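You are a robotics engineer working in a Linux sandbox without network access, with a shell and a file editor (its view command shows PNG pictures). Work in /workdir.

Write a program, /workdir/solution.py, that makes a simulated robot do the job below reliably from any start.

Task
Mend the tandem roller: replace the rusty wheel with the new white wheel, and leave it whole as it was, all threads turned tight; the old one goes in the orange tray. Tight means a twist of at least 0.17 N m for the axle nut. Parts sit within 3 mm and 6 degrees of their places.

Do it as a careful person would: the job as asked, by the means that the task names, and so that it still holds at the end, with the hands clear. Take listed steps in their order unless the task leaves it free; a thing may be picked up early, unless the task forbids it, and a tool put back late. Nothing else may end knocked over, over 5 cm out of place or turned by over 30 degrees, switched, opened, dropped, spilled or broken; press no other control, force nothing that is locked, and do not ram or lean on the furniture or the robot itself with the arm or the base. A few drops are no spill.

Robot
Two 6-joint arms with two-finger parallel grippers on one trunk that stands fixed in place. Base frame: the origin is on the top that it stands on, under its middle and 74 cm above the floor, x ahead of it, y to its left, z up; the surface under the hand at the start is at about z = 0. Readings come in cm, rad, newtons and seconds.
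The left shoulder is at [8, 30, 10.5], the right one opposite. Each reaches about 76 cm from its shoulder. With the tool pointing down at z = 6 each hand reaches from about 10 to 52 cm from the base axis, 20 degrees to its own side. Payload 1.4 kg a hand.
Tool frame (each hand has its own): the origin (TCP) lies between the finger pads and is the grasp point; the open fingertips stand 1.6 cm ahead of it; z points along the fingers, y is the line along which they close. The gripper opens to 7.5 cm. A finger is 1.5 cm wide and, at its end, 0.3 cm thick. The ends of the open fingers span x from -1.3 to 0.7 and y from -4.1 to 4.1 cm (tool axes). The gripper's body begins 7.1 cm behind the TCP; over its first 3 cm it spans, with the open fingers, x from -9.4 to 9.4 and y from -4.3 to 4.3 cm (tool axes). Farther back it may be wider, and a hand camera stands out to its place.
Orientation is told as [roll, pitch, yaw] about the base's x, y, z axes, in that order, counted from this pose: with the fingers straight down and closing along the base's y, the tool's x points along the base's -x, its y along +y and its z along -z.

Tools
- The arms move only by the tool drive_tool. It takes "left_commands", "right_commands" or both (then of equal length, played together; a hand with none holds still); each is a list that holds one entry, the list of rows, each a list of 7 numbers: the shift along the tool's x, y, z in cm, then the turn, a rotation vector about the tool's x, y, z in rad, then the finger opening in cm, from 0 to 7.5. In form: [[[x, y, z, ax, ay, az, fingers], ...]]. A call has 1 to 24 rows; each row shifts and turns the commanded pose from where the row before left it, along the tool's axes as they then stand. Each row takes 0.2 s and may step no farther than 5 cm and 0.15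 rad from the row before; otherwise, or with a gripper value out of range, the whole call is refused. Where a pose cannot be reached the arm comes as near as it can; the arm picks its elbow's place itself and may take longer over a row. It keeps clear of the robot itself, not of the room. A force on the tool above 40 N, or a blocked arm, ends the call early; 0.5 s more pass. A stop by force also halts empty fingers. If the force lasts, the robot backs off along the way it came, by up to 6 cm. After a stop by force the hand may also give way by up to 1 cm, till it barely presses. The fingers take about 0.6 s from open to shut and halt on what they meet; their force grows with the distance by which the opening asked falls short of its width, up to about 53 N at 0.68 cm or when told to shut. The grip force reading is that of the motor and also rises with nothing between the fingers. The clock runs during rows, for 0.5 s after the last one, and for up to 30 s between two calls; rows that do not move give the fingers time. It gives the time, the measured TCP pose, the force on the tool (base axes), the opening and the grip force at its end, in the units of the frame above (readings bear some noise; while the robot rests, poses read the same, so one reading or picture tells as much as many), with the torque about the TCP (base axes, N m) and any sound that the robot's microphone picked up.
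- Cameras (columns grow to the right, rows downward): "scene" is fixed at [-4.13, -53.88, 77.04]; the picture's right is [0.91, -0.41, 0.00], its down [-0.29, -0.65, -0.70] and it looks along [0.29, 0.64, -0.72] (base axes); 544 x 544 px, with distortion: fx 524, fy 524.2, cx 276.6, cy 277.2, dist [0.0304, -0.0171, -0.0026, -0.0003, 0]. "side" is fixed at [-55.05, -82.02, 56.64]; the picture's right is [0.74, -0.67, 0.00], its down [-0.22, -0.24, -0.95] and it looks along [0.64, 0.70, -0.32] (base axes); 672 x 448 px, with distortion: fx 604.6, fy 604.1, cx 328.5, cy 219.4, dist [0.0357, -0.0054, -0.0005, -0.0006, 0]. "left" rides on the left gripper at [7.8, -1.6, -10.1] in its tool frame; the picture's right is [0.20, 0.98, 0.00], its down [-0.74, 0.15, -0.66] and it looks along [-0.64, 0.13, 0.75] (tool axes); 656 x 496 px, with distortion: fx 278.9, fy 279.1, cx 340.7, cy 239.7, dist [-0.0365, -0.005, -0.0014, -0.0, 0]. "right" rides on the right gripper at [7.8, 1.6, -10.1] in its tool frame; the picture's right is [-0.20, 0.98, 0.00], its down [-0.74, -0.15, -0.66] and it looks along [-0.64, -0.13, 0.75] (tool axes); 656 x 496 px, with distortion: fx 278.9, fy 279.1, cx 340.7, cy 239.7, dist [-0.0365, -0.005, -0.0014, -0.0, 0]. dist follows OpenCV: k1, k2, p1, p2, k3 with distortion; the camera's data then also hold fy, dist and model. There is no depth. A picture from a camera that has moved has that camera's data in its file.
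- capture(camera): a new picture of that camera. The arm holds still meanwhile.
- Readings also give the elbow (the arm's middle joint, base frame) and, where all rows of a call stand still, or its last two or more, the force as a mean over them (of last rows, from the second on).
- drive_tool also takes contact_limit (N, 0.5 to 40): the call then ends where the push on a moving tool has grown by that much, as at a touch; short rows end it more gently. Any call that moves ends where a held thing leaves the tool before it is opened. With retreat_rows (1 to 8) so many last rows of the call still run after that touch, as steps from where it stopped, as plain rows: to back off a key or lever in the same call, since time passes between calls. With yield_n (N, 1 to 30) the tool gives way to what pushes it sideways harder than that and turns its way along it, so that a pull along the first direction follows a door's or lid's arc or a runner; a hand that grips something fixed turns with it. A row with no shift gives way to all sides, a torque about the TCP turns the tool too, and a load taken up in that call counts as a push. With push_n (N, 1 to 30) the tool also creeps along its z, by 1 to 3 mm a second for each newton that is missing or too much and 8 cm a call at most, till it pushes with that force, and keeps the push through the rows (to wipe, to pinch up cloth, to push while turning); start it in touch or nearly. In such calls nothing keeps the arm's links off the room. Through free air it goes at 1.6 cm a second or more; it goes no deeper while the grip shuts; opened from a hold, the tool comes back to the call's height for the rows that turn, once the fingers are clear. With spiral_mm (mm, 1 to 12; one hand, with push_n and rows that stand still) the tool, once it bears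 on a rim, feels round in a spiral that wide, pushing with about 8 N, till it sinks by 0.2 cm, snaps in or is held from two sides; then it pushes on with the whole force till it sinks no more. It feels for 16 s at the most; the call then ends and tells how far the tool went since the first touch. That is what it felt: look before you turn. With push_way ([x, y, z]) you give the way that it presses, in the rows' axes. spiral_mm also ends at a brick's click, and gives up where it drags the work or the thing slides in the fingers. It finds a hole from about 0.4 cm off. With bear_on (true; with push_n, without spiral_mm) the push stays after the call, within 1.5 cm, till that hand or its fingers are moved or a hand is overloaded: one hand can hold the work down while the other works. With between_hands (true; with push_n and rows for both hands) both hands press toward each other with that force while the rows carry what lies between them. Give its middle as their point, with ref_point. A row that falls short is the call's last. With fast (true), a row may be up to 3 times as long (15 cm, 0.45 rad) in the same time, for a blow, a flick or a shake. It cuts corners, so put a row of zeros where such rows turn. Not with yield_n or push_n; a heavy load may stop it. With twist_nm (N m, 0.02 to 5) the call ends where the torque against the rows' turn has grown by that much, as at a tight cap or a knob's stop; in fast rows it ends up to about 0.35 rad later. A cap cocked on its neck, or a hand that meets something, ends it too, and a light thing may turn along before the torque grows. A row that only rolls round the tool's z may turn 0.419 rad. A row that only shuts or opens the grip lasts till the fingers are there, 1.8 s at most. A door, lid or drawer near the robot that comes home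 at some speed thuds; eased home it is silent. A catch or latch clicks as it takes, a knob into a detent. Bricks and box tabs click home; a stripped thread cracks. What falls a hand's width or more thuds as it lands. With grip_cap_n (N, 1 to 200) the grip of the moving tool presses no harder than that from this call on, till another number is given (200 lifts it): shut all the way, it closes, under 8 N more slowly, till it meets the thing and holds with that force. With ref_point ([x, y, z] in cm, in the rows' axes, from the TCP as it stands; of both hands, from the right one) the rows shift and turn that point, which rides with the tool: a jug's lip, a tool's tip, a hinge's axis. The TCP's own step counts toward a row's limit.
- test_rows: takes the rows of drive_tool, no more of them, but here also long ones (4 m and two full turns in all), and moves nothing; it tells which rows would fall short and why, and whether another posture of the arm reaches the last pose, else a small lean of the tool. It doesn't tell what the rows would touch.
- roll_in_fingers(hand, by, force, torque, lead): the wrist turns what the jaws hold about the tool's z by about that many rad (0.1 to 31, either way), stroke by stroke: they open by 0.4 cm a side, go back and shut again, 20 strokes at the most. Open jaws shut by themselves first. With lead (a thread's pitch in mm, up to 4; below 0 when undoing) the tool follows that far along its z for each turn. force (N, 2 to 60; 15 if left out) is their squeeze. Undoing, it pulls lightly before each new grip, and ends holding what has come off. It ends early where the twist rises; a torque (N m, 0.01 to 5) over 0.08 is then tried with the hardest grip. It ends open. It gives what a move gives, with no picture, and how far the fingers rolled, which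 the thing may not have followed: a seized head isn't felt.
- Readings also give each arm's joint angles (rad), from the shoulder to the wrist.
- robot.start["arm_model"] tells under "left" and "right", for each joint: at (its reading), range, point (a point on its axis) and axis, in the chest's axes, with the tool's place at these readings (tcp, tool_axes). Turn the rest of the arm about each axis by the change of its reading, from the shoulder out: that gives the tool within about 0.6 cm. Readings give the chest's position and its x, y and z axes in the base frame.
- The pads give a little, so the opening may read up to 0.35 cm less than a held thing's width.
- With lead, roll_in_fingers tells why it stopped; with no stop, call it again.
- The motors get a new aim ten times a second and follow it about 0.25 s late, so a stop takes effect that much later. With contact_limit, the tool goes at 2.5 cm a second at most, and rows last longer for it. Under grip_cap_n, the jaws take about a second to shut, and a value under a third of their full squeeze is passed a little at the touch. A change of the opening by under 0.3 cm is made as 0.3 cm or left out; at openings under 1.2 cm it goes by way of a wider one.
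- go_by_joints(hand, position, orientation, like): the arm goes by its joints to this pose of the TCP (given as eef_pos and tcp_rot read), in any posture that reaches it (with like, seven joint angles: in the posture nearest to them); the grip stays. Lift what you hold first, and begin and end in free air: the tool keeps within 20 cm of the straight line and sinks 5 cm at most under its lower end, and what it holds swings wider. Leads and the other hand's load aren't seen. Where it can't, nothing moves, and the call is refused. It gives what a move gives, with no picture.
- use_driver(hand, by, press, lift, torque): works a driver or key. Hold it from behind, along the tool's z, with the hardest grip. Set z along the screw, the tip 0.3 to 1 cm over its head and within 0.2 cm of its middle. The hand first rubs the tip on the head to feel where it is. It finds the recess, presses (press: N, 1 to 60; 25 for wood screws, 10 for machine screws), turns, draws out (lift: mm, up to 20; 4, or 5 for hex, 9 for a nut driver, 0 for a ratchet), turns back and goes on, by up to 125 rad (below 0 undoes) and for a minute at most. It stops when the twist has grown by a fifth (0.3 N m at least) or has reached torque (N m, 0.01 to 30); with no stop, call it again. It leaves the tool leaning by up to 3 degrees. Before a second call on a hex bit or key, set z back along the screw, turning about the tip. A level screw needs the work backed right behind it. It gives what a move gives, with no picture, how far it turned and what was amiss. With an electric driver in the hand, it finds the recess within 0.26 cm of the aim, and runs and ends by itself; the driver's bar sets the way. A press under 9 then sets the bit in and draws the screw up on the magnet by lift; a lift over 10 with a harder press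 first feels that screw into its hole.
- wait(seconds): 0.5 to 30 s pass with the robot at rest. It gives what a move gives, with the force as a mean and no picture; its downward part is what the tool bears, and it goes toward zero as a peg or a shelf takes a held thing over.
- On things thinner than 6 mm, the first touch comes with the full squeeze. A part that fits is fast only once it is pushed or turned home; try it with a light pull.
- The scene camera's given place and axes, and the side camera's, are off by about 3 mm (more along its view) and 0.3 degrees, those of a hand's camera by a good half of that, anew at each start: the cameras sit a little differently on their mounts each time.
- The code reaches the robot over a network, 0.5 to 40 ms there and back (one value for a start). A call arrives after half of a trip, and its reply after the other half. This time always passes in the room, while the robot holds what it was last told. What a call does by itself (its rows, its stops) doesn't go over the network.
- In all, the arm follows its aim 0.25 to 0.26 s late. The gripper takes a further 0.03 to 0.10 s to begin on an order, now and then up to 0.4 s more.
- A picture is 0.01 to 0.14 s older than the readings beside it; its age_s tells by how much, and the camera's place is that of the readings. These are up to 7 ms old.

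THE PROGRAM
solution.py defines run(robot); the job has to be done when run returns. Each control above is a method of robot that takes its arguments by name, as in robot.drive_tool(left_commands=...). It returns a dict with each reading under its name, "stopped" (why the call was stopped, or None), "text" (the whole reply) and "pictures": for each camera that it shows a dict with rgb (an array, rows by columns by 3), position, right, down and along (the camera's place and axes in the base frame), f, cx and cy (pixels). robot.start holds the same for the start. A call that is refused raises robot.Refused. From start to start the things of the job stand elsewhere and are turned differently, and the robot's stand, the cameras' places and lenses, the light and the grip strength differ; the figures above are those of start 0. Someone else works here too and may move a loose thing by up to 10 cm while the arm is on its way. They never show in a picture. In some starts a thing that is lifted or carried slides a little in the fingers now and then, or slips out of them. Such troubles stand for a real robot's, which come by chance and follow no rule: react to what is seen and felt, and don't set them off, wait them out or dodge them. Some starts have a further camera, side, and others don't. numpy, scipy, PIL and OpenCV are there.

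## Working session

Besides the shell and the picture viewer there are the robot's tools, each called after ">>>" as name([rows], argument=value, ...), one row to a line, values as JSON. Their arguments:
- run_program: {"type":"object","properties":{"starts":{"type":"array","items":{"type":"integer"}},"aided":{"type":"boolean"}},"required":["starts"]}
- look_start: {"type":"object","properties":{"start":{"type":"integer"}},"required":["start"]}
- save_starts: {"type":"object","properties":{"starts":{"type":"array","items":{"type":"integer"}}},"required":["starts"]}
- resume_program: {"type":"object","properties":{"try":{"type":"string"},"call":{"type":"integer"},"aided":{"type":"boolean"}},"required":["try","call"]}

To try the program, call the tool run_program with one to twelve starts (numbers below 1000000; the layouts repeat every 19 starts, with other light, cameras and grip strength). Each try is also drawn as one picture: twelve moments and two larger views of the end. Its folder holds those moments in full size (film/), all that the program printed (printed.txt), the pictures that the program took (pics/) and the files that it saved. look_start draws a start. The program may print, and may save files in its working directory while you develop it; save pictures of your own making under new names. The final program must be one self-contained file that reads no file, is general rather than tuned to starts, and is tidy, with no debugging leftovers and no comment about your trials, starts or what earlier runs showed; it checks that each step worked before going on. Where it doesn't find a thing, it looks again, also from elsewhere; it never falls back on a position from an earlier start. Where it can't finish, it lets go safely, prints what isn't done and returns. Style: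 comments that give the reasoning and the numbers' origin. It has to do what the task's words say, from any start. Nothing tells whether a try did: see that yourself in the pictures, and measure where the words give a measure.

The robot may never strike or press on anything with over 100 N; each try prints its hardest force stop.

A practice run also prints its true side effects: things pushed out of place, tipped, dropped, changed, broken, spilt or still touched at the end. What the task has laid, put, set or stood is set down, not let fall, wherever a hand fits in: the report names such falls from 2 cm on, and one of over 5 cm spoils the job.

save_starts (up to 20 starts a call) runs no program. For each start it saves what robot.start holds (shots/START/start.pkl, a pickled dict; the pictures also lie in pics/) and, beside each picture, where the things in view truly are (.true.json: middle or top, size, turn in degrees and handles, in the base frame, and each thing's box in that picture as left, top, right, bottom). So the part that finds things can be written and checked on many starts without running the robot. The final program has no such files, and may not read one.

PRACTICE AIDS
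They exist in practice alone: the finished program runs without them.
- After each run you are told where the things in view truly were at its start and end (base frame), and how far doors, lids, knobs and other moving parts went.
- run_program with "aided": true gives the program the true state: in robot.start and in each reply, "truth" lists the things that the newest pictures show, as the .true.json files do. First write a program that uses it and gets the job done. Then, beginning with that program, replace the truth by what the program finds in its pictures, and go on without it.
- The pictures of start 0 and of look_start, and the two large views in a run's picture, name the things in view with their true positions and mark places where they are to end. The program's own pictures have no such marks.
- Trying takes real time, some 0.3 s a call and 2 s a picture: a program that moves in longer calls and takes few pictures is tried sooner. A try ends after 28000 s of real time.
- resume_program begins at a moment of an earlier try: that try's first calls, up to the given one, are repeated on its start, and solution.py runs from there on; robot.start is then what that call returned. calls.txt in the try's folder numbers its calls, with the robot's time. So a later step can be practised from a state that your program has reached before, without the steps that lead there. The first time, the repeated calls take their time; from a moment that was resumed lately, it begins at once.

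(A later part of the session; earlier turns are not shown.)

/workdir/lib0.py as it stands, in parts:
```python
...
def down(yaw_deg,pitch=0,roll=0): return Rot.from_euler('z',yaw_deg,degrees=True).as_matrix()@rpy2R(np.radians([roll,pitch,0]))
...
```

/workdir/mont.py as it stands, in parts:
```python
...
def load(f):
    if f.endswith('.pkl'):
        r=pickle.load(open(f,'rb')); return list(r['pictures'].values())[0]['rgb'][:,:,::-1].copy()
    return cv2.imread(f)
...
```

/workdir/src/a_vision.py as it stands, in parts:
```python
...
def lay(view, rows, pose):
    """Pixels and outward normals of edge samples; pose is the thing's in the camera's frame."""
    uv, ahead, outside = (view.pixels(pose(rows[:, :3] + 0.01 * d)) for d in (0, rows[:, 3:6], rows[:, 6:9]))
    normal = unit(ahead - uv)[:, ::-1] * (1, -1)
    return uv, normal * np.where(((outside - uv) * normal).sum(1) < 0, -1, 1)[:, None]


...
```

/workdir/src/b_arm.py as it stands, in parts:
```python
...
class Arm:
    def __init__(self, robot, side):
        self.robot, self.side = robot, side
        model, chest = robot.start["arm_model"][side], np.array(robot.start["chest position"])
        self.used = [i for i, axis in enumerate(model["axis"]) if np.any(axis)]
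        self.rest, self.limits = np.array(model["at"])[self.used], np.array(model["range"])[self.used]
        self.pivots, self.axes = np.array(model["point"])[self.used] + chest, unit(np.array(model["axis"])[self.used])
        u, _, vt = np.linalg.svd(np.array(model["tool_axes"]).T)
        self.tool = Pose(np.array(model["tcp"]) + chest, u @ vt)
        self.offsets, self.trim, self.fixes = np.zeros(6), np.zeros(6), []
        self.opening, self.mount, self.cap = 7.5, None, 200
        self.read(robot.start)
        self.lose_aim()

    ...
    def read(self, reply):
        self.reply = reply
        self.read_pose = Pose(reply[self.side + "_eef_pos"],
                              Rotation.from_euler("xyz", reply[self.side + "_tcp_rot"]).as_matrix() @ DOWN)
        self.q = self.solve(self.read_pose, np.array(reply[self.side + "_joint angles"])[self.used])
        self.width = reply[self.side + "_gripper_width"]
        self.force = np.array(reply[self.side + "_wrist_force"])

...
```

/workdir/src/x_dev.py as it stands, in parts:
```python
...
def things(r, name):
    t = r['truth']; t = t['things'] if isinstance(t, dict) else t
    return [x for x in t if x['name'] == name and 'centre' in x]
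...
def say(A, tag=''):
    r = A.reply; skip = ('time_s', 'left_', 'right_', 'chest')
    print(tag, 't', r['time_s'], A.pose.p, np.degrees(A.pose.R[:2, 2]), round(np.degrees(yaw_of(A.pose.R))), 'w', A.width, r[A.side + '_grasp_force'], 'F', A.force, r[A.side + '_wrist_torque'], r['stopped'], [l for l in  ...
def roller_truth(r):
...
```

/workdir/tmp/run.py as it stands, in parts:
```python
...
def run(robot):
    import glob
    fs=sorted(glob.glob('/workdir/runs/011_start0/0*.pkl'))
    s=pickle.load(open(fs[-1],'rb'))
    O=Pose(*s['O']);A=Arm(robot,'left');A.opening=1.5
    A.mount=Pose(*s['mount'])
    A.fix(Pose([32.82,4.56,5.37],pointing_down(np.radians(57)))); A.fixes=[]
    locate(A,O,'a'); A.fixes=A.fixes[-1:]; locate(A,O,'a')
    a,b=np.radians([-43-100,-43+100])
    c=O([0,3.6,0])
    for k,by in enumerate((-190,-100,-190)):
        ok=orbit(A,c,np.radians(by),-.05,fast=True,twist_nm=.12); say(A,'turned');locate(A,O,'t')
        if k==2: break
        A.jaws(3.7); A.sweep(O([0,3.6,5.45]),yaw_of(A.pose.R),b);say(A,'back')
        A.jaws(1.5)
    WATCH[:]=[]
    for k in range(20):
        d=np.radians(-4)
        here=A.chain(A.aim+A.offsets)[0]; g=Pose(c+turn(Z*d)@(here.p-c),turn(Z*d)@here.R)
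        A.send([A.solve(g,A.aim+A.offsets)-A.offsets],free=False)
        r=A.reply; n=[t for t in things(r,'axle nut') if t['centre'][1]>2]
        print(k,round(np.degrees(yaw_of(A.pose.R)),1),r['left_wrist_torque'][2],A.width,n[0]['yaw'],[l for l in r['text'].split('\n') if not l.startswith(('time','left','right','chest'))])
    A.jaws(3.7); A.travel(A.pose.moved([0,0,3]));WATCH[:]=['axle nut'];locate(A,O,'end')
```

```bash
mkdir -p /workdir/src/p && cd /workdir/src/p && cat > 1_geometry.py <<'EOF'
"""Mend a tandem roller: swap its rusty wheel for the spare white one.

The thumb nuts come off and go on the table, then the side plate; the rusty wheel goes in the tray,
the spare on its stud; plate and nuts go back, and the nuts are tightened.

The motors' readings are degrees off, while the parts fit within a millimetre or two. So the roller,
which is bolted down, serves as a gauge: each picture from a hand that shows it corrects that arm's
model, and a held part is measured in the same picture. Lengths are in cm, angles in rad.
"""
import cv2
import numpy as np
from scipy.spatial.transform import Rotation

X, Y, Z = np.eye(3)


class Trouble(Exception):
    """A step did not work out."""


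# ---------------------------------------------------------------------------------------- geometry

def turn(vector):
    """Rotation matrix of a rotation vector."""
    return cv2.Rodrigues(np.asarray(vector, float))[0]


def turn_vector(matrix):
    return Rotation.from_matrix(matrix).as_rotvec()


def unit(v):
    return v / np.maximum(np.linalg.norm(v, axis=-1, keepdims=True), 1e-12)


def wrap(angle):
    return (angle + np.pi) % (2 * np.pi) - np.pi


class Pose:
    """A rigid frame: position p and axes R (columns). Calling it takes points out of the frame."""

    def __init__(self, p=(0, 0, 0), R=np.eye(3)):
        self.p, self.R = np.array(p, float), np.array(R, float)

    def __mul__(self, other):
        return Pose(self.p + self.R @ other.p, self.R @ other.R)

    def __call__(self, points):
        return np.asarray(points, float) @ self.R.T + self.p

    @property
    def inv(self):
        return Pose(-self.R.T @ self.p, self.R.T)

    @property
    def yaw(self):
        """Heading of the y axis, which stays level both in a lying part and in a pitched hand."""
        return np.arctan2(-self.R[0, 1], self.R[1, 1])

    @property
    def tilt(self):
        return np.arccos(min(1.0, abs(self.R[2, 2])))

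    def moved(self, shift=(0, 0, 0), spin=(0, 0, 0)):
        """Shifted, and turned about its own origin, both in the outer axes."""
        return Pose(self.p + shift, turn(spin) @ self.R)

    def gap(self, other):
        """The shift and spin that lead from this pose to the other."""
        return np.r_[other.p - self.p, turn_vector(other.R @ self.R.T)]

    def apart(self, other):
        """Distance as seen from above."""
        return np.hypot(*(other.p - self.p)[:2])


def level(p, yaw=0.0):
    return Pose(p, turn(Z * yaw))


class Solid:
    """An upright prism: a rectangle round (x, y), grown by a radius, up to a height."""

    def __init__(self, x=0.0, y=0.0, half=(0, 0), radius=0.0, top=0.0):
        self.middle, self.half, self.radius, self.top = np.array([x, y]), np.array(half), radius, top

    def distance(self, points):
        """Level distance from the wall, below 0 inside."""
        d = np.abs(points[..., :2] - self.middle) - self.half
        return np.linalg.norm(np.maximum(d, 0), axis=-1) + np.minimum(d.max(-1), 0) - self.radius


def grid(xs, ys, z=0.0):
    return np.stack(np.broadcast_arrays(xs[:, None], ys[None, :], z), -1)


EOF
cat > 2_vision.py <<'EOF'
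# ------------------------------------------------------------------------------------------ seeing

STEP = 0.25  # cell of the plan view: about one pixel of the fixed cameras
TABLE = grid(np.arange(0, 58, STEP), np.arange(-44, 48, STEP))  # what either hand can reach

# How the colour changes across an edge, going outward, as weights of red, green and blue.
LIGHTER = np.ones(3) / 3
BLUER = np.array([-0.5, 0.0, 0.5])
GREYER = np.array([-0.4, 0.0, 0.6])  # zero on the tan table, lit or shaded; below zero on brass and orange
ANYHOW = np.zeros(3)  # shiny steel may be lighter or darker than what is next to it


class View:
    """A picture with its camera. free marks the pixels that show the room, not the hand itself."""

    def __init__(self, picture):
        self.rgb = cv2.GaussianBlur(picture["rgb"].astype(np.float32), (0, 0), 0.6)  # against grain
        u, _, vt = np.linalg.svd(np.array([picture[k] for k in ("right", "down", "along")]).T)
        self.pose = Pose(picture["position"], u @ vt)
        self.f = np.array([picture["f"], picture.get("fy", picture["f"])])
        self.c = np.array([picture["cx"], picture["cy"]]) - 0.5  # OpenCV counts from a pixel's middle
        self.dist = np.array(picture.get("dist", np.zeros(5)), float)
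        self.whole = np.pad(np.ones(np.array(self.rgb.shape[:2]) - 6, np.uint8), 3)
        self.free = self.whole.copy()
        self.table = None  # the bare table's colour in this camera

    def pixels(self, points):
        """Pixels of points in the camera's frame. The clips keep the lens polynomial from folding back."""
        depth = np.maximum(points[..., 2], 1e-3)
        x, y = np.clip(points[..., 0] / depth, -2, 2), np.clip(points[..., 1] / depth, -2, 2)
        k1, k2, p1, p2, k3 = self.dist[:5]
        r = x * x + y * y
        s = np.minimum(r, 3.0)
        g = 1 + s * (k1 + s * (k2 + s * k3))
        return self.c + self.f * np.stack([x * g + 2 * p1 * x * y + p2 * (r + 2 * x * x),
                                           y * g + 2 * p2 * x * y + p1 * (r + 2 * y * y)], -1)

    def project(self, points):
        return self.pixels(self.pose.inv(points))

    @staticmethod
    def sample(image, uv):
        flat = uv.reshape(len(uv), -1, 2).astype(np.float32)
        out = cv2.remap(image, flat, None, cv2.INTER_LINEAR, borderMode=cv2.BORDER_CONSTANT)
        return out.reshape(uv.shape[:-1] + image.shape[2:])

    def sees(self, uv):
        return self.sample(self.free, uv) > 0

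    def blank(self, points, rim=7):
        """Leaves out the pixels covered by the hull of points in the camera's frame."""
        hull = cv2.convexHull(self.pixels(points).round().astype(np.int32))
        cv2.fillConvexPoly(self.free, hull, 0)
        cv2.polylines(self.free, [hull], True, 0, rim)

    def usual_colour(self, points):
        uv = self.project(points)
        seen = self.sees(uv)
        return np.median(self.sample(self.rgb, uv)[seen], 0) if seen.sum() > 20 else None

    def colours(self, points):
        """What is seen at points, as a mask for each colour, and which points are seen at all.

        Colours are log ratios to the table's, which cancels the light and the camera's cast. Each limit
        lies about midway between the table and the stuff: steel and white are 0.25 bluer, the base is 0.9
        darker, the clamps are 1.0 bluer, brass and orange 0.4 to 1.0 less blue, orange and rust 0.35 less green.
        """
        uv = self.project(points)
        ratio = np.log((self.sample(self.rgb, uv) + 3) / (self.table + 3))
        light, blue, green = ratio.mean(-1), ratio[..., 2] - ratio[..., 0], ratio[..., 1] - ratio[..., 0]
        return {"dark": (light < -0.5) & (blue > 0.0),
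                "steel": (light > -0.55) & (blue > 0.11) & (blue < 0.55),
                "white": (light > -0.15) & (blue > 0.08) & (blue < 0.55),
                "blue": blue > 0.55,
                "brass": (blue < -0.22) & (green > 0.33 * blue),
                "orange": (blue < -0.55) & (green < -0.27),
                "rust": (blue > -0.7) & (green < -0.17) & (light < -0.25),
                "table": (np.abs(blue + 0.02) < 0.13) & (np.abs(green) < 0.1) & (light > -0.9)}, self.sees(uv)


def sightings(view, thing, height):
    """Where the thing may stand on a surface of that height: poses, the likeliest first.

    The picture is redrawn from above, and the thing's marks (a colour that is, or is not, in a band along
    a solid's wall) are matched at each place and heading. Their geometric mean asks for all of them.
    """
    masks, seen = view.colours(TABLE + Z * (height + thing.face))
    reach = np.arange(-int(thing.extent / STEP) - 8, int(thing.extent / STEP) + 9) * STEP
    best, heading = np.zeros(seen.shape), np.zeros(seen.shape)
    for yaw in [0.0] if thing.round else np.arange(0, np.pi, np.pi / 36):
        local, score = level((0, 0, 0), yaw).inv(grid(reach, reach)), 1.0
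        for colour, wanted, solids, near, far in thing.marks:
            distance = np.min([solid.distance(local) for solid in solids], 0)
            band = ((distance > near) & (distance < far)).astype(np.float32)
            match = np.where(seen, masks[colour] == wanted, 0.3).astype(np.float32)  # unseen is doubtful
            score = score * np.clip(cv2.filter2D(match, -1, band / band.sum()), 0, 1) ** (1 / len(thing.marks))
        heading, best = np.where(score > best, yaw, heading), np.maximum(score, best)
    poses = []
    while best.max() > thing.least and len(poses) < 6:
        cell = np.unravel_index(best.argmax(), best.shape)
        poses.append(level(TABLE[cell] + Z * height, heading[cell]))
        poses[-1].score = best.max()
        best[np.linalg.norm(TABLE - TABLE[cell], axis=-1) < thing.extent + 1] = 0
    return poses


def edges(points, tangents, outwards, change):
    """Edge samples as rows of 12: place, tangent, outward way, change of colour."""
    return np.hstack([np.broadcast_to(a, np.shape(points)) for a in (points, tangents, outwards, change)])


def line(a, b, outward, change, step=0.4):
    a, b = np.array(a, float), np.array(b, float)
    n = max(1, round(np.linalg.norm(b - a) / step))
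    return edges(a + np.outer((np.arange(n) + 0.5) / n, b - a), unit(b - a), outward, change)


def circle(centre, radius, change, count):
    angles = np.arange(count) * 2 * np.pi / count
    out = np.c_[np.cos(angles), np.sin(angles), 0 * angles]
    return edges(np.array(centre) + radius * out, np.cross(Z, out), out, change)


def box_outline(low, high, eye, change, step=0.4, corner=0.2):
    """A box's silhouette: the foot of the walls that face the eye, the top of the others."""
    rows = []
    for axis in (0, 1):
        for side, wall in ((-1, low[axis]), (1, high[axis])):
            a, b = np.array(low) + corner, np.array(high) - corner
            a[axis] = b[axis] = wall
            a[2] = b[2] = low[2] if (eye[axis] - wall) * side > 0 else high[2]
            rows.append(line(a, b, side * np.eye(3)[axis], change, step))
    return np.vstack(rows)


def facing(rows, eye):
    return ((eye - rows[:, :3]) * rows[:, 6:9]).sum(1) > 0


def unhidden(rows, eye, boxes):
    """The rows whose line of sight passes through none of the boxes."""
    points, keep = rows[:, :3], np.ones(len(rows), bool)
    way = eye - points + 1e-9
    for low, high in boxes:
        a, b = (np.array(low) - points) / way, (np.array(high) - points) / way
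        enter, leave = np.minimum(a, b).max(1), np.maximum(a, b).min(1)
        keep &= (enter > leave) | (leave < 0)
    return rows[keep]


def lay(view, rows, pose):
    """Pixels and outward normals of edge samples; pose is the thing's in the camera's frame."""
    uv, ahead, outside = (view.pixels(pose(rows[:, :3] + 0.01 * d)) for d in (0, rows[:, 3:6], rows[:, 6:9]))
    normal = unit(ahead - uv)[:, ::-1] * (1, -1)
    return uv, normal * np.where(((outside - uv) * normal).sum(1) < 0, -1, 1)[:, None]


def seek(view, uv, normal, change, reach):
    """Looks up to reach pixels along each normal for the steepest fitting edge, near ones preferred."""
    steps = np.arange(-reach - 1, reach + 1.1, 0.5)
    across = np.array([-1.2, 0, 1.2])[:, None] * (normal[:, ::-1] * (1, -1))[:, None, None]
    probes = uv[:, None, None] + steps[:, None, None] * normal[:, None, None] + across
    profile = view.sample(view.rgb, probes).mean(2)
    rise = profile[:, 2:] - profile[:, :-2]
    slope = np.where(change.any(1)[:, None], (rise * change[:, None]).sum(2), np.abs(rise).mean(2))
    slope[~view.sees(probes[:, 1:-1, 1])] = 0
    a, b, c, steps = slope[:, :-2], slope[:, 1:-1], slope[:, 2:], steps[2:-2]
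    merit = np.where((b >= a) & (b >= c), b, 0) / (1 + (steps / reach) ** 2)
    i, k = np.arange(len(uv)), merit.argmax(1)
    a, b, c = a[i, k], b[i, k], c[i, k]
    offset = steps[k] + 0.25 * (a - c) / np.minimum(a - 2 * b + c, -1e-6)  # a parabola's peak
    return offset, (merit[i, k] > 0) & (b > 2.0)  # 2 grey levels a pixel is above the grain


class Fit:
    """Lays an outline onto a picture's edges, coarse to fine, by robust least squares.

    place(x) gives the thing's pose in the camera's frame, spread how far each x may be from 0. The result
    is x, with the count and share of the outline's visible samples that lie on an edge.
    """

    def __init__(self, view, outline, place, spread, reaches, start=None):
        prior = np.array(spread, float) ** -2
        x = np.zeros(len(prior)) if start is None else np.array(start, float)
        for reach in reaches:
            rows = outline(place(x).inv.p)
            uv, normal = lay(view, rows, place(x))
            seen = view.sees(uv) if len(rows) else np.zeros(0, bool)
            self.count, self.share = 0, 0.0
            if seen.sum() < 6:
                break
            rows, uv, normal = rows[seen], uv[seen], normal[seen]
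            offset, found = seek(view, uv, normal, rows[:, 9:], reach)
            goal = uv + offset[:, None] * normal

            def miss(values):
                return ((view.pixels(place(values)(rows[:, :3])) - goal) * normal).sum(1)

            slope = np.stack([miss(x + 1e-4 * d) - miss(x) for d in np.eye(len(x))], 1) / 1e-4
            for scale in reach * np.array([0.5, 0.3, 0.2, 0.2]):
                r = miss(x)
                weight = found / (1 + (r / scale) ** 2) ** 2 / (2 * scale) ** 2
                x = x - np.linalg.solve(slope.T @ (weight[:, None] * slope) + np.diag(prior),
                                        slope.T @ (weight * r) + prior * x)
            good = found & (np.abs(miss(x)) < 0.7)
            self.count, self.share = int(good.sum()), float(good.mean())
            self.dbg = (goal, miss(x), found, rows, normal)
        self.x = x


def fit_thing(view, thing, guess, spread, axes=np.eye(3), reaches=(10, 6, 4, 3, 2, 2)):
    """Fits the thing near the guess; spread holds three shifts and three spins in the given axes."""
    def pose(x):
        return guess.moved(axes @ x[:3], axes @ x[3:])

    camera = view.pose.inv
    fit = Fit(view, thing.outline, lambda x: camera * pose(x), spread, reaches)
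    fit.pose = pose(fit.x)
    return fit


def fit_camera(view, roller, lost):
    """The camera's true pose from the roller's outline. A lost camera may be 6 degrees and 2 cm off."""
    def place(x):
        return view.pose.moved(x[:3], x[3:]).inv * roller.pose

    starts = [np.zeros(6)]
    if lost:
        # 45 pixels are 9 degrees. Try shifts and rolls of the whole outline, and start from the best.
        rows = roller.outline(place(starts[0]).inv.p)
        soft = cv2.GaussianBlur(view.rgb, (0, 0), 2.0)
        shifts = grid(*[np.arange(-45, 46, 3.0)] * 2)[..., :2].reshape(-1, 2)
        ranked = []
        for roll in np.radians([-6, -3, 0, 3, 6]):
            uv, normal = lay(view, rows, place(np.r_[0, 0, 0, view.pose.R[:, 2] * roll]))
            at = uv[:, None] + shifts
            step = view.sample(soft, at + 3 * normal[:, None]) - view.sample(soft, at - 3 * normal[:, None])
            score = (np.clip((step * rows[:, None, 9:]).sum(2), -20, 20) * view.sees(at)).sum(0)
            du, dv = shifts[score.argmax()] / view.f
            ranked.append((score.max(), np.r_[0, 0, 0, view.pose.R @ (dv, -du, roll)]))
        starts += [x for _, x in sorted(ranked, key=lambda pair: -pair[0])[:3]]
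    spread = [1.5] * 3 + [0.08] * 3 if lost else [0.25] * 3 + [0.012] * 3
    fit = max((Fit(view, roller.outline, place, spread, (12, 8, 5, 3, 2, 2), x) for x in starts),
              key=lambda fit: fit.count)
    fit.pose = view.pose.moved(fit.x[:3], fit.x[3:])
    return fit


EOF
cat > 3_things.py <<'EOF'
# -------------------------------------------------------------------------------------- the things
# All sizes are the parts' own, measured in close pictures. A thing's origin lies in its underside.

STUD_Y = 3.6  # the studs stand at y = -3.6 and 3.6 in the roller's frame
STUD_TOP = 4.55
WHEEL_SEAT, PLATE_SEAT, NUT_SEAT = 1.6, 3.3, 3.6  # heights of the mounted parts' undersides
THREAD_START = 4.2  # a loose nut sinks to here over the stud's plain tip
LEAD = 0.1  # M6


class Thing:
    pose = None
    round = False
    least = 0.6  # the score from which a sighting is worth a closer look


class Stand(Thing):
    """The robot's own trunk and the feet of its arms."""
    pose = Pose()
    solids = [Solid(radius=6.5, top=9), Solid(radius=4.5, top=99)] + [
        solid for y in (-30, 30) for solid in (Solid(5, y, (3.5, 10), top=0.6), Solid(6, y, radius=4.5, top=14))]


class Roller(Thing):
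    """The fixed part: black base, back plate with spacers and studs, blue clamps."""
    name, face, extent, least = "roller", 1.5, 13.5, 0.45
    base = Solid(0.5, 0, (5, 12.5), top=1.3)
    clamps = [Solid(0.7, y, (0.9, 1.5), top=2.4) for y in (-10.7, 10.7)]
    solids = [base, Solid(0.7, 0, (2.1, 10.2), top=1.5)] + clamps + [
        solid for side in (-1, 1) for solid in (Solid(0.7, side * 7.8, (2.1, 0.7), top=PLATE_SEAT),
                                                Solid(0, side * STUD_Y, radius=0.3, top=STUD_TOP))]
    marks = [("dark", True, [base], -1.6, -0.2), ("table", True, [base], 0.8, 1.8), ("blue", True, clamps, -9, 0)]

    def outline(self, eye):
        """Only edges that stay the same while the roller is taken apart."""
        clamps = [(np.array([-0.2, y - 1.5, 1.65]), np.array([1.6, y + 1.5, 1.98])) for y in (-10.71, 10.71)]
        mounted = [((-1.6, -8.7, 1.6), (3.0, 8.7, 3.7)), ((2.3, -1.8, 3.0), (3.0, 1.8, 5.0)),
                   ((-2.5, -6.1, 1.6), (2.5, 6.1, 3.3)), ((-1.3, -4.9, 3.6), (1.3, 4.9, 5.0))]
        back = box_outline((-1.4, -10.2, 1.4), (2.8, 10.2, 1.49), eye, -LIGHTER, 0.25)
        grey = np.vstack([box_outline((-4.48, -12.49, 0.0), (5.48, 12.49, 1.17), eye, LIGHTER, 0.5),
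                          back[np.abs(back[:, 1]) > 8.7]])
        grey = unhidden(grey, eye, [(low - (0.2, 0.2, 0.5), high + (0.2, 0.2, 0.1)) for low, high in clamps])
        return unhidden(np.vstack([grey] + [box_outline(*clamp, eye, -BLUER, 0.3) for clamp in clamps]), eye, mounted)

    def seat(self, side, height):
        return self.pose * Pose((0, side * STUD_Y, height))


class Tray(Thing):
    name, face, extent, floor = "orange tray", 2.0, 9.6, 0.4
    solids = [Solid(half=(7.5, 6), top=floor)] + [
        solid for side in (-1, 1) for solid in (Solid(side * 7.25, 0, (0.25, 6), top=3),
                                                Solid(0, side * 5.75, (7.5, 0.25), top=3))]
    marks = [("orange", True, solids[:1], -3, -0.3), ("orange", False, solids[:1], 0.8, 1.8)]

    def outline(self, eye):
        return box_outline((-7.5, -6.0, 0.0), (7.5, 6.0, 3.0), eye, GREYER, 0.5, 1.0)


class Nut(Thing):
    """width is what the fingers close on, tips where their ends go, play how far they open beyond it."""
    name, face, extent, round = "axle nut", 1.0, 1.2, True
    width, tips, play = 2.4, (0, 0, 0.25), 1.4
    solids = [Solid(radius=1.2, top=1.3)]
    marks = [("brass", True, solids, -9, -0.2), ("brass", False, solids, 0.6, 1.6)]
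    underside = circle((0, 0, 0), 1.2, ANYHOW, 8)[:, :3]

    def outline(self, eye):
        rim = circle((0, 0, 0), 1.17, GREYER, 40)  # midway between the knurl's crests and roots
        rim[~facing(rim, eye), 2] = 1.3
        return np.vstack([rim, circle((0, 0, 1.3), 0.3, ANYHOW, 16)])


class Wheel(Thing):
    face, extent, round = 1.6, 2.4, True
    width, tips, play = 4.8, (0, 0, 0.2), 1.5
    solids = [Solid(radius=2.4, top=1.6)]
    underside = circle((0, 0, 0), 2.4, ANYHOW, 12)[:, :3]

    def __init__(self, colour):
        self.colour, self.name = colour, {"white": "new white wheel", "rust": "rusty wheel"}[colour]
        self.marks = [(colour, True, self.solids, -1.1, -0.3), (colour, False, self.solids, -9, -1.45),
                      (colour, False, self.solids, 0.7, 1.5)]

    def outline(self, eye):
        """The upper face: its rim, the bearing's dark seal and the bore."""
        rings = [(2.38, ANYHOW, 48), (0.97, LIGHTER, 24), (0.65, -LIGHTER, 16), (0.46, ANYHOW, 12)]
        return np.vstack([circle((0, 0, 1.6), *ring) for ring in rings])


class Plate(Thing):
    """The side plate, held by its upright tab. Its origin is midway between its holes."""
    name, face, extent = "side plate", 0.3, 9.0
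    width, tips, play = 0.3, (2.65, 0, 0.55), 1.8
    solids = [Solid(0.7, 0, (2.1, 8.5), top=0.3), Solid(2.65, 0, (0.15, 1.7), top=1.6)]
    marks = [("steel", True, solids[:1], -9, -0.3), ("steel", False, solids[:1], 0.5, 1.5)]
    underside = grid(np.array([-1.4, 0, 2.8]), np.linspace(-8.5, 8.5, 13)).reshape(-1, 3)

    def outline(self, eye):
        above = eye * Z + (0.7, 0, 0)  # from here only upper edges are seen
        face = np.vstack([box_outline((-1.4, -8.5, 0.3), (2.8, 8.5, 0.3), above, ANYHOW, 0.35, 0.5)]
                         + [circle((0, y, 0.3), 0.37, ANYHOW, 14) for y in (-STUD_Y, STUD_Y)])
        tab = (2.5, -1.7, 1.6), (2.8, 1.7, 1.6)
        return np.vstack([unhidden(face, eye, [((2.4, -1.8, 0.0), (2.9, 1.8, 1.7))]),
                          box_outline(*tab, above, ANYHOW, 0.3, 0.05)])


EOF
cat > 4_arm.py <<'EOF'
# ---------------------------------------------------------------------------------------- the arms

DOWN = np.diag([-1.0, 1.0, -1.0])  # the tool's axes at roll, pitch and yaw 0
TIPS = 1.6  # the fingertips ahead of the TCP
# Friction holds each joint still until its aim is this far off (rad); measured as the lag of slow moves.
STICK = np.array([6.0, 18.0, 17.0, 9.5, 9.0, 10.0]) / 1000
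# Points on one finger, a wedge with a flat front and a sloping back; y counts from its inner face.
FINGER = np.array([(0.56, 0, 1.6), (0.56, 0.35, 1.6), (-0.6, 0, 1.6), (-0.6, 0.35, 1.6), (-1.2, 0.45, 0.9),
                   (-1.9, 0.5, 0.1), (-2.6, 0.6, -0.7), (-3.4, 0.8, -1.6), (-4.2, 1.0, -2.5), (0.56, 0.55, 0.3),
                   (0.56, 0.8, -1.3), (0.56, 2.5, -6.2), (0.56, 2.5, -8), (0.56, 0.3, -8), (-4.6, 0.2, -6),
                   (-4.6, 2.5, -6)])
BODY = grid(np.array([-9.4, 0, 9.4]), np.array([-4.3, 0, 4.3]), -7.1).reshape(-1, 3)


def pointing_down(yaw, pitch=0.0):
    return turn(Z * yaw) @ turn(Y * pitch) @ DOWN


def fingers(width):
    return [(FINGER + Y * width / 2) * (1, side, 1) for side in (-1, 1)]


def finger_outline(width):
    """The dark fingers' edges as the hand's own camera sees them."""
    rows = []
    for side in (-1, 1):
        def at(x, y, z):
            return x, side * (width / 2 + y), z
        rows += [line(at(0.56, 0.342, 1.2), at(0.563, 0.713, -0.9), side * Y, LIGHTER, 0.2),
                 line(at(0.59, 0.985, -1.8), at(0.597, 2.232, -4.8), side * Y, LIGHTER, 0.25),
                 line(at(-0.86, -0.011, 1.2), at(-4.178, 0.168, -2.5), -side * Y, LIGHTER, 0.35),
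                 line(at(0.56, 0.08, 1.474), at(0.56, 0.2, 1.474), Z, LIGHTER, 0.04)]
    return np.vstack(rows)


class Arm:
    """Moves a hand to true poses.

    q are the motors' angles and aim the angles that they are told; the rows sent are the steps between
    the tool poses of successive aims. The true pose is that of q plus each joint's offset.
    """

    def __init__(self, robot, side):
        self.robot, self.side = robot, side
        model, chest = robot.start["arm_model"][side], np.array(robot.start["chest position"])
        self.used = [i for i, axis in enumerate(model["axis"]) if np.any(axis)]
        self.rest, self.limits, self.pivots, axes = (np.array(model[key])[self.used]
                                                     for key in ("at", "range", "point", "axis"))
        self.pivots, self.axes = self.pivots + chest, unit(axes)
        u, _, vt = np.linalg.svd(np.array(model["tool_axes"]).T)
        self.tool = Pose(np.array(model["tcp"]) + chest, u @ vt)
        self.offsets, self.shift, self.trim, self.fixes = np.zeros(6), np.zeros(3), np.zeros(6), []
        self.mount, self.table = None, None  # the camera's pose in the hand, and how it sees the table
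        self.part, self.held = None, None  # what the hand holds, and its pose in the hand
        self.opening = self.told = 7.5
        self.read(robot.start)
        self.aim, self.doubt = self.q.copy(), np.full(6, 4.0)
        self.home = self.pose

    # The model.

    def chain(self, q):
        """The tool's pose at these angles, and its Jacobian."""
        link, pivots, axes = Pose(), [], []
        for pivot, axis, angle in zip(self.pivots, self.axes, q - self.rest):
            pivots.append(link(pivot))
            axes.append(link.R @ axis)
            R = turn(axis * angle)
            link = link * Pose(pivot - R @ pivot, R)
        tool = link * self.tool
        return tool, np.vstack([np.cross(axes, tool.p - pivots).T, np.transpose(axes)])

    def solve(self, goal, q):
        for _ in range(25):
            tool, jacobian = self.chain(q)
            gap = tool.gap(goal)
            if np.abs(gap).max() < 2e-4:
                return q
            step = np.linalg.lstsq(jacobian, gap, rcond=None)[0]
            q = q + step * min(1.0, 0.5 / np.abs(step).max())
        return None

    def bearing(self, point):
        return np.arctan2(*(point - self.pivots[0])[1::-1])

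    def joints_for(self, goal):
        """The motors' angles, elbow up, that truly put the tool at goal, or None."""
        bearing = self.bearing(goal.p)
        seed = np.array([bearing * self.axes[0, 2], 0.5, 1.4, 1.25, 1.57,
                         wrap(goal.yaw - bearing) * np.sign(self.axes[5, 2])])
        q = self.solve(goal.moved(-self.trim[:3], -self.trim[3:]), seed)
        return None if q is None else q - self.offsets

    def spare(self, q):
        return -1.0 if q is None else min((q - self.limits[:, 0]).min(), (self.limits[:, 1] - q).min())

    def room(self, goal):
        """How far the joint nearest to its end would be from it at goal; below 0 if out of reach."""
        return self.spare(self.joints_for(goal))

    def posture(self, goal):
        """Like joints_for, but where the wrist cannot bend far enough the hand leans outward."""
        outward = turn(Z * self.bearing(goal.p)) @ -Y
        for lean in np.arange(0, 0.7, 0.03):
            q = self.joints_for(goal.moved(spin=lean * outward))
            if self.spare(q) > 0.02:
                return q
        raise Trouble(f"the {self.side} hand cannot reach {goal.p.round()}")

    def read(self, reply):
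        self.reply = reply
        self.read_pose = Pose(reply[self.side + "_eef_pos"],
                              Rotation.from_euler("xyz", reply[self.side + "_tcp_rot"]).as_matrix() @ DOWN)
        angles = np.array(reply[self.side + "_joint angles"])[self.used]
        q = self.solve(self.read_pose, angles)  # the pose is given with more digits than the angles
        self.q = angles if q is None else q
        self.width = reply[self.side + "_gripper_width"]
        self.torque = reply[self.side + "_wrist_torque"][2]

    @property
    def pose(self):
        return self.chain(self.q + self.offsets)[0].moved(self.trim[:3], self.trim[3:])

    def fix(self, true_pose):
        """Takes in a pose seen by the camera.

        The offsets (some 0.03 rad) and the roller's misplacement by the fixed camera (some 0.6 cm) are
        fitted to the last sightings; trim is the rest, mostly backlash, so that the newest holds exactly.
        """
        self.fixes = self.fixes[-24:] + [(self.q, true_pose)]
        weight = 1 / np.array([0.12] * 3 + [0.005] * 3)
        prior = 1 / np.array([0.03] * 6 + [0.6, 0.6, 0.1])
        for _ in range(2):
            rows, gaps = [np.diag(prior)], [-prior * np.r_[self.offsets, self.shift]]
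            for q, seen in self.fixes:
                tool, jacobian = self.chain(q + self.offsets)
                rows.append(weight[:, None] * np.hstack([jacobian, np.eye(6, 3)]))
                gaps.append(weight * tool.moved(self.shift).gap(seen))
            step = np.linalg.lstsq(np.vstack(rows), np.concatenate(gaps), rcond=None)[0]
            self.offsets, self.shift = self.offsets + step[:6], self.shift + step[6:]
        self.trim = self.chain(self.q + self.offsets)[0].gap(true_pose)

    # Moving.

    def send(self, aims, free=True, **options):
        """Sets the fingers to self.opening, then plays the aims. Gives the reason of a stop, or None.

        A joint that slid freely rests STICK short of its aim, which tells what the aim really is.
        """
        rows = [[0.0] * 6 + [float(self.opening)]] * (self.opening != self.told or not aims)
        aims = [np.clip(aim, self.limits[:, 0] + 0.01, self.limits[:, 1] - 0.01) for aim in aims]
        tools, before = [self.chain(aim)[0] for aim in [self.aim] + aims], self.q
        for a, b in zip(tools, tools[1:]):
            step = a.inv * b
            rows.append([*map(float, step.p), *map(float, turn_vector(step.R)), float(self.opening)])
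        self.read(self.robot.drive_tool(**{self.side + "_commands": [rows]}, **options))
        self.told, self.aim = self.opening, aims[-1] if aims else self.aim
        if self.reply["stopped"] or "out of reach" in self.reply["text"]:  # the aim has been reset
            self.aim, self.doubt = self.q.copy(), np.full(6, 4.0)
            return self.reply["stopped"] or "out of reach"
        if free:
            way = np.sign(self.aim - self.q)
            slid = ((self.q - before) * way > 0.004) & (np.abs(self.aim - self.q) > 0.3 * STICK)
            gain = slid * self.doubt / (self.doubt + 1)
            self.aim = np.clip(self.aim + gain * (self.q + way * STICK - self.aim),
                               self.q - 1.7 * STICK, self.q + 1.7 * STICK)
            self.doubt = self.doubt * (1 - gain) + 0.03
        return None

    def aims_along(self, poses):
        """Aims through the poses, each joint led by its friction in the way that it goes."""
        path = [self.q] + [self.posture(pose) for pose in poses]
        aims, lead = [], np.clip(self.aim - self.q, -STICK, STICK)
        for a, b in zip(path, path[1:]):
            lead = np.clip(lead + 6 * (b - a), -STICK, STICK)
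            aims.append(b + lead)
        return aims + aims[-1:]  # a last row at rest lets the arm catch up

    def between(self, here, goal, step):
        """Poses on the straight line, turning the way round that the last joint allows."""
        change = self.posture(goal) - self.posture(here)
        swing = change[5] * np.sign(self.axes[5, 2]) + change[0] * self.axes[0, 2]
        lean = turn_vector(goal.R @ (turn(Z * swing) @ here.R).T)
        # 0.1 rad a row leaves room for the lead within the limit of 0.15.
        n = int(max(np.linalg.norm(goal.p - here.p) / step, (abs(swing) + np.linalg.norm(lean)) / 0.1)) + 1
        return [Pose(here.p + s * (goal.p - here.p), turn(s * lean) @ turn(s * swing * Z) @ here.R)
                for s in np.arange(1, n + 1) / n]

    def follow(self, poses, free=True):
        aims = self.aims_along(poses)
        for i in range(0, len(aims), 23):
            stop = self.send(aims[i:i + 23], free and i + 23 >= len(aims), fast=True)
            if stop and stop != "out of reach":
                raise Trouble(f"the {self.side} hand {stop}")

    def travel(self, goal, step=1.0, free=True):
        self.follow(self.between(self.pose, goal, step), free)

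    def settle(self, goal, point=(0, 0, TIPS), within=(0.07, 0.12, 0.015, 0.03), tries=10):
        """Nudges the joints until that point of the hand is within (sideways, height, lean, twist) of goal.

        A joint that breaks loose jumps by about a fifth of STICK, so each nudge moves as few as will do
        and leaves the others resting well inside their friction. Gives the miss in units of within.
        """
        allowed = np.array(within)[[0, 0, 1, 2, 2, 3]]
        boost = np.zeros(6)
        for attempt in range(tries + 1):
            here = self.pose
            gap = (here * Pose(point)).gap(goal * Pose(point)) / allowed
            miss = max(np.hypot(*gap[:2]), abs(gap[2]), np.hypot(*gap[3:5]), abs(gap[5]))
            if miss < 1 or attempt == tries:
                return miss
            jacobian = self.chain(self.q + self.offsets)[1]
            jacobian[:3] += np.cross(jacobian[3:].T, here.R @ point).T
            jacobian = jacobian / allowed[:, None]
            scatter = ((jacobian * STICK * 0.2) ** 2).sum(0) + 0.02
            choices = []
            for choice in range(1, 64):
                some, move = (choice >> np.arange(6)) & 1 > 0, np.zeros(6)
                move[some] = np.linalg.lstsq(jacobian[:, some], gap, rcond=None)[0]
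                choices.append((((jacobian @ move - gap) ** 2).sum() + scatter[some].sum(), move))
            move = min(choices, key=lambda pair: pair[0])[1]
            way, before = np.sign(move), self.q
            boost *= way * boost > 0
            resting = np.clip(self.aim, self.q - 0.6 * STICK, self.q + 0.6 * STICK)
            if self.send([np.where(way == 0, resting, self.q + move + way * 0.85 * STICK + boost)], fast=True):
                return np.inf
            stuck = (self.q - before) * way < np.minimum(0.0015, 0.5 * np.abs(move))
            boost = np.where(stuck, boost + way * 0.12 * STICK, 0)

    def roll(self, start, centre, by, rise=0.0, pull=0.0, free=False, **options):
        """Swings the hand from the pose start round the upright through centre, rising as it goes.

        pull lifts the aim by so much more at the end. Gives the reason of a stop, or None.
        """
        n = int(abs(by) / 0.25) + 1  # a whole stroke then fits in one call
        poses = [Pose(centre + Z * s * rise, turn(Z * s * by)) * start.moved(-centre) for s in np.arange(1, n + 1) / n]
        aims = self.aims_along(poses + [poses[-1].moved(Z * pull)] * 2 * bool(pull))
        for k in range(n - 1):  # the wrist's motors trail the others' by about a third of a row
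            aims[k] = aims[k] + (aims[k + 1] - aims[k]) * (0, 0, 0, 0.3, 0.3, 0.3)
        return self.send(aims, free, fast=True, **options)

    def jaws(self, opening):
        self.opening = opening
        self.send([], free=False)

    # Looking.

    def capture(self):
        view = View(self.robot.capture(camera=self.side)["pictures"][self.side])
        if self.mount is None:
            # The camera sits some millimetres off its given place; the fingers in its picture tell how.
            given = self.read_pose.inv * view.pose
            fit = Fit(view, lambda eye: finger_outline(self.width), lambda x: given.moved(x).inv,
                      [0.3] * 3, (10, 6, 4, 3, 2))
            self.mount = given.moved(fit.x) if fit.share > 0.5 else given
            self.cal = (fit.x, fit.share)
        view.pose, view.table = self.pose * self.mount, self.table
        for finger in fingers(self.width):
            view.blank(self.mount.inv(finger))
        view.free[int(view.pixels(self.mount.inv((0, 0, -5.0)))[1]):] = 0  # the gripper's body
        return view


EOF
cd /workdir && python3 - <<'EOF'
import pickle,numpy as np
src=''.join(open(f'src/p/{n}').read() for n in ('1_geometry.py','2_vision.py','3_things.py','4_arm.py'))
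exec(src)
s=pickle.load(open('runs/009_start0/015_away.pkl','rb'));v=View(s['pictures']['left']);m=Pose(*s['mount'])
for z in (-4,-4.5,-5,-6): print(z,v.pixels(m.inv((0,0,z))))
EOF
```

```text
-4 [345.28856793 297.99619866]
-4.5 [345.49919014 310.48364105]
-5 [345.72674358 324.01691188]
-6 [346.24062533 354.75068405]
```

```bash
cd /workdir/src/p && cat > 5_job.py <<'EOF'
# ----------------------------------------------------------------------------------------- the job

CLEAR = 0.6  # how high hand and load pass over things: low, so that a part that slips cannot fall far
TIGHT = 0.26  # N m beyond friction: half as much again as asked, and under half of what the grip can pass


class Job:
    def __init__(self, robot):
        self.robot = robot
        self.arms = [Arm(robot, side) for side in ("left", "right")]
        self.busy = None  # the arm that is away from home
        self.roller, self.tray, self.plate = Roller(), Tray(), Plate()
        self.nuts = [Nut(), Nut()]
        self.kept, self.rusty, self.spare = Wheel("white"), Wheel("rust"), Wheel("white")
        self.things = [Stand(), self.roller, self.tray, self.plate, self.kept, self.rusty, self.spare] + self.nuts
        self.tables = {}  # the table's colour in each fixed camera
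        self.rusty_side = None

    # Keeping clear of things.

    def standing(self, skip=()):
        held = [arm.part for arm in self.arms]
        return [thing for thing in self.things if thing.pose is not None and thing not in [*skip, *held]]

    def ground(self, points, margin, skip=()):
        """The height of whatever stands within margin of each point."""
        heights = np.zeros(points.shape[:-1])
        for thing in self.standing(skip):
            local = thing.pose.inv(points)
            for solid in thing.solids:
                top = thing.pose.p[2] + solid.top + (solid.radius + solid.half.max()) * np.sin(thing.pose.tilt)
                heights = np.where(solid.distance(local) < margin, np.maximum(heights, top), heights)
        return heights

    def safe_height(self, arm, pose):
        """The TCP's height, no less than that of pose, at which the hand and its load are clear there."""
        points = [*fingers(arm.opening), Z * TIPS]
        if arm.part:
            points += [arm.held(arm.part.underside * scale) for scale in (0, 0.5, 1)]
        points = pose(np.vstack(points))
        # The robot itself keeps clear of its own trunk and feet.
        return pose.p[2] + max(0.0, (self.ground(points, 1.0, self.things[:1]) + CLEAR - points[:, 2]).max())

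    def rise(self, arm, height):
        here = arm.pose
        if height > here.p[2] + 0.25:
            arm.travel(here.moved(Z * (height - here.p[2])))

    def go(self, arm, goal, opening=None):
        """Straight up till clear, then over whatever is in the way to the lowest clear pose above goal."""
        if self.busy not in (arm, None):
            self.park()
        self.busy = arm
        self.rise(arm, self.safe_height(arm, arm.pose))
        arm.opening = opening or arm.opening
        goal = goal.moved(Z * (self.safe_height(arm, goal) - goal.p[2]))
        poses = [arm.pose] + arm.between(arm.pose, goal, 2.0)
        needs = np.array([self.safe_height(arm, pose) for pose in poses])
        heights = [(needs - 0.6 * np.array([pose.apart(other) for other in poses])).max() for pose in poses]
        if heights[0] > arm.pose.p[2] + 0.6 and poses[0].apart(goal) > 1:
            self.rise(arm, heights[0])
        if poses[0].apart(goal) > 1:  # ramps, not steps: the lagging arm cuts corners
            poses = [pose.moved(Z * (height - pose.p[2])) for pose, height in zip(poses, heights)]
            poses += arm.between(poses[-1], goal, 1.0)
        arm.follow(poses[1:])

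    def park(self):
        if self.busy:
            self.go(self.busy, self.busy.home)
            self.busy = None

    # Looking.

    def overview(self, camera="scene"):
        view = View(self.robot.capture(camera=camera)["pictures"][camera])
        if camera not in self.tables:  # most of what lies between the arms is bare table
            self.tables[camera] = view.usual_colour(grid(np.arange(10, 36, 0.5), np.arange(-25, 25, 0.5)))
        view.table = self.tables[camera]
        return view

    def look(self, arm):
        """A picture from the hand; if the roller is in it, the arm's model is corrected by it."""
        view = arm.capture()
        free = view.free.copy()
        if arm.part:
            outline = arm.part.underside
            view.blank(arm.mount.inv(arm.held(np.vstack([outline, outline + Z * arm.part.face]))))
        fit = fit_camera(view, self.roller, not arm.fixes)
        view.gauged = fit.share > 0.6 and fit.count >= (30 if arm.fixes else 70)
        view.fit = fit
        if view.gauged:
            arm.fix(fit.pose * arm.mount.inv)
            view.pose = fit.pose
            if arm.table is None:
                around = grid(np.arange(-12, 9, 0.5), np.arange(-17, 17, 0.5))
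                view.table = arm.table = view.usual_colour(self.roller.pose(around)[Roller.base.distance(around) > 1][None])
        view.free = free
        return view

    def vantage(self, arm, point, height, twist=0.0):
        """A pose from which the hand's camera, which looks ahead, sees point; no farther out than is easy."""
        bearing = arm.bearing(point)
        out = np.clip(np.hypot(*(point - arm.pivots[0])[:2]), 22, 38)
        return Pose(arm.pivots[0] * (1, 1, 0) + turn(Z * bearing) @ (out, 0, height), pointing_down(bearing + twist))

    def gauge(self, arm):
        """An arm's first look at the roller, from well above, since till then it may be 2 cm off."""
        for twist in (0, 0.6, -0.6):
            if not arm.fixes:
                if arm.mount is None:
                    arm.capture()
                self.go(arm, self.vantage(arm, self.roller.pose.p, 10, twist))
                self.look(arm)
        if not arm.fixes:
            raise Trouble(f"the {arm.side} camera does not find the roller")

    def lookouts(self):
        """Pictures of the table from ever more places."""
        yield self.overview()
        if self.busy:
            self.park()
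            yield self.overview()
        if "side" in self.robot.start["pictures"]:
            yield self.overview("side")
        for arm, inward in zip(self.arms, (-1, 1)):
            for bearing in (0.0, 0.6, 1.2):
                point = arm.pivots[0] + turn(Z * bearing * inward) @ X * 30
                self.go(arm, self.vantage(arm, point, 15))
                if arm.table is not None:
                    yield self.look(arm)
            yield self.overview()

    def leads(self, view, thing):
        """Sightings of the thing, on the table or on the roller, that are not another, known thing."""
        poses = []
        for height in (0.0,) if thing is self.tray else (0.0, 1.4, 3.4):
            for pose in sightings(view, thing, height):
                below = self.ground(pose.p[None], 0.5, [thing])[0]
                twins = [other for other in self.standing([thing]) if type(other) is type(thing)]
                if -0.5 < below - height < 1.9 and all(pose.apart(twin.pose) > thing.extent * 1.4 for twin in twins):
                    poses.append(pose)
        return poses

    def recognise(self, view, thing, guess):
        """The thing's exact pose near guess in a hand's picture, or None."""
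        guesses = [guess] if thing is not self.plate else [guess, guess * level((1.4, 0, 0), np.pi)]
        spread = (1.0, 1.0, 0.3, 0.03, 0.03, 0.1)
        fit = max((fit_thing(view, thing, guess, spread) for guess in guesses), key=lambda fit: fit.count)
        self.last = fit
        if fit.share < 0.6 or fit.count < 25 or likeness(view, thing, fit.pose) < 0.5:
            return None
        return fit.pose if fit.pose.tilt > 0.08 else level(fit.pose.p, fit.pose.yaw)

    def pinpoint(self, view, thing):
        """Updates the thing's pose from a hand's picture, also if it has been moved. Tells if it is there."""
        pose = self.recognise(view, thing, thing.pose)
        if pose is None:
            leads = sorted(self.leads(view, thing), key=thing.pose.apart)
            pose = next(filter(None, (self.recognise(view, thing, lead) for lead in leads[:4])), None)
        thing.pose = pose or thing.pose
        return pose is not None

    def search(self, thing, confirm):
        """Tries where the thing was last seen, then each sighting in ever more pictures, till confirm holds."""
        found = thing.pose is not None and confirm()
        for view in () if found else self.lookouts():
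            for thing.pose in self.leads(view, thing)[:2]:
                found = confirm()
                if found:
                    return found
        if not found:
            thing.pose = None
            raise Trouble(f"the {thing.name} is not to be found")
        return found

    # Choosing how to hold a part and where to put it.

    def best_hold(self, arm, part, held, pose):
        """(merit, tool pose): the best way for the arm to have the part at pose. No merit below 0 will do."""
        # The part must go straight up and down over the whole stud; elsewhere a centimetre is enough.
        lift = STUD_TOP + 0.3 - pose.p[2] if self.on_stud(part, pose) else 1.0
        hand = np.vstack([*fingers(part.width + part.play), BODY])
        options = [(-1.0, None)]
        for spin in np.arange(0, 2 * np.pi, np.pi / 12) if part.round else [0]:
            tool = pose * level((0, 0, 0), spin) * held.inv
            twist, points = abs(wrap(tool.yaw - arm.bearing(tool.p))), tool(hand)
            gaps = sum((self.ground(points, margin, [part]) < np.maximum(points[:, 2], 0) + 0.1).all()
                       for margin in (0.15, 0.5, 1.0))
            if gaps and twist < 2.1:
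                room = min(arm.room(tool), arm.room(tool.moved(Z * lift)), 0.2) - 0.04
                options.append((room + (room > 0) * (0.05 * gaps - 0.02 * twist), tool))
        return max(options, key=lambda option: option[0])

    def on_stud(self, part, pose):
        hole = pose(Y * STUD_Y) if part is self.plate else pose.p
        return any(np.hypot(*(self.roller.seat(side, 0).p - hole)[:2]) < 0.5 for side in (-1, 1))

    def plan(self, part, places, arms):
        """(arm, held): a hand and a hold that serve at all the places, or None. Upright holds come first."""
        options = []
        for pitch in (0, -0.25, 0.25):
            for yaw in [0] if part.round else [-np.pi / 2, np.pi / 2]:
                held = (Pose(part.tips, pointing_down(yaw, pitch)) * Pose(-TIPS * Z)).inv
                for arm in arms:
                    merit = min(self.best_hold(arm, part, held, place)[0] for place in places)
                    if merit > 0:
                        options.append((merit + 0.04 * (arm is self.busy) - 0.2 * abs(pitch), arm, held))
            if any(option[0] > 0.1 for option in options):
                break
        return max(options, key=lambda option: option[0])[1:] if options else None

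    def free_spot(self, part, usable):
        """The nearest usable place for the part where fresh pictures show bare table all round it."""
        views = [self.overview()] + ([self.look(self.busy)] if self.busy and self.busy.fixes else [])
        bare = np.any([seen & masks["table"] for masks, seen in (view.colours(TABLE) for view in views)], 0)
        bare = cv2.medianBlur(bare.astype(np.uint8), 5)
        empty = (self.ground(TABLE, 0.5, [part]) == 0) & (np.linalg.norm(TABLE, axis=-1) > 13)
        spots = [level(p, self.roller.pose.yaw) for p in TABLE[::6, ::6][empty[::6, ::6]]
                 if p[0] < self.roller.pose.p[0] + 2]  # not beyond the roller, where the leaflet stands
        spots.sort(key=part.pose.apart)
        for mask in (empty * bare, empty):  # if the arms hide too much, what is known of the table must do
            space = cv2.distanceTransform(np.pad(mask.astype(np.uint8), 1), cv2.DIST_L2, 5)[1:-1, 1:-1] * STEP
            for spot in spots:
                cells = (spot(part.underside) - TABLE[0, 0])[None, :, 1::-1] / STEP
                if View.sample(space, cells).min() > 2.2 and usable(spot):
                    return spot
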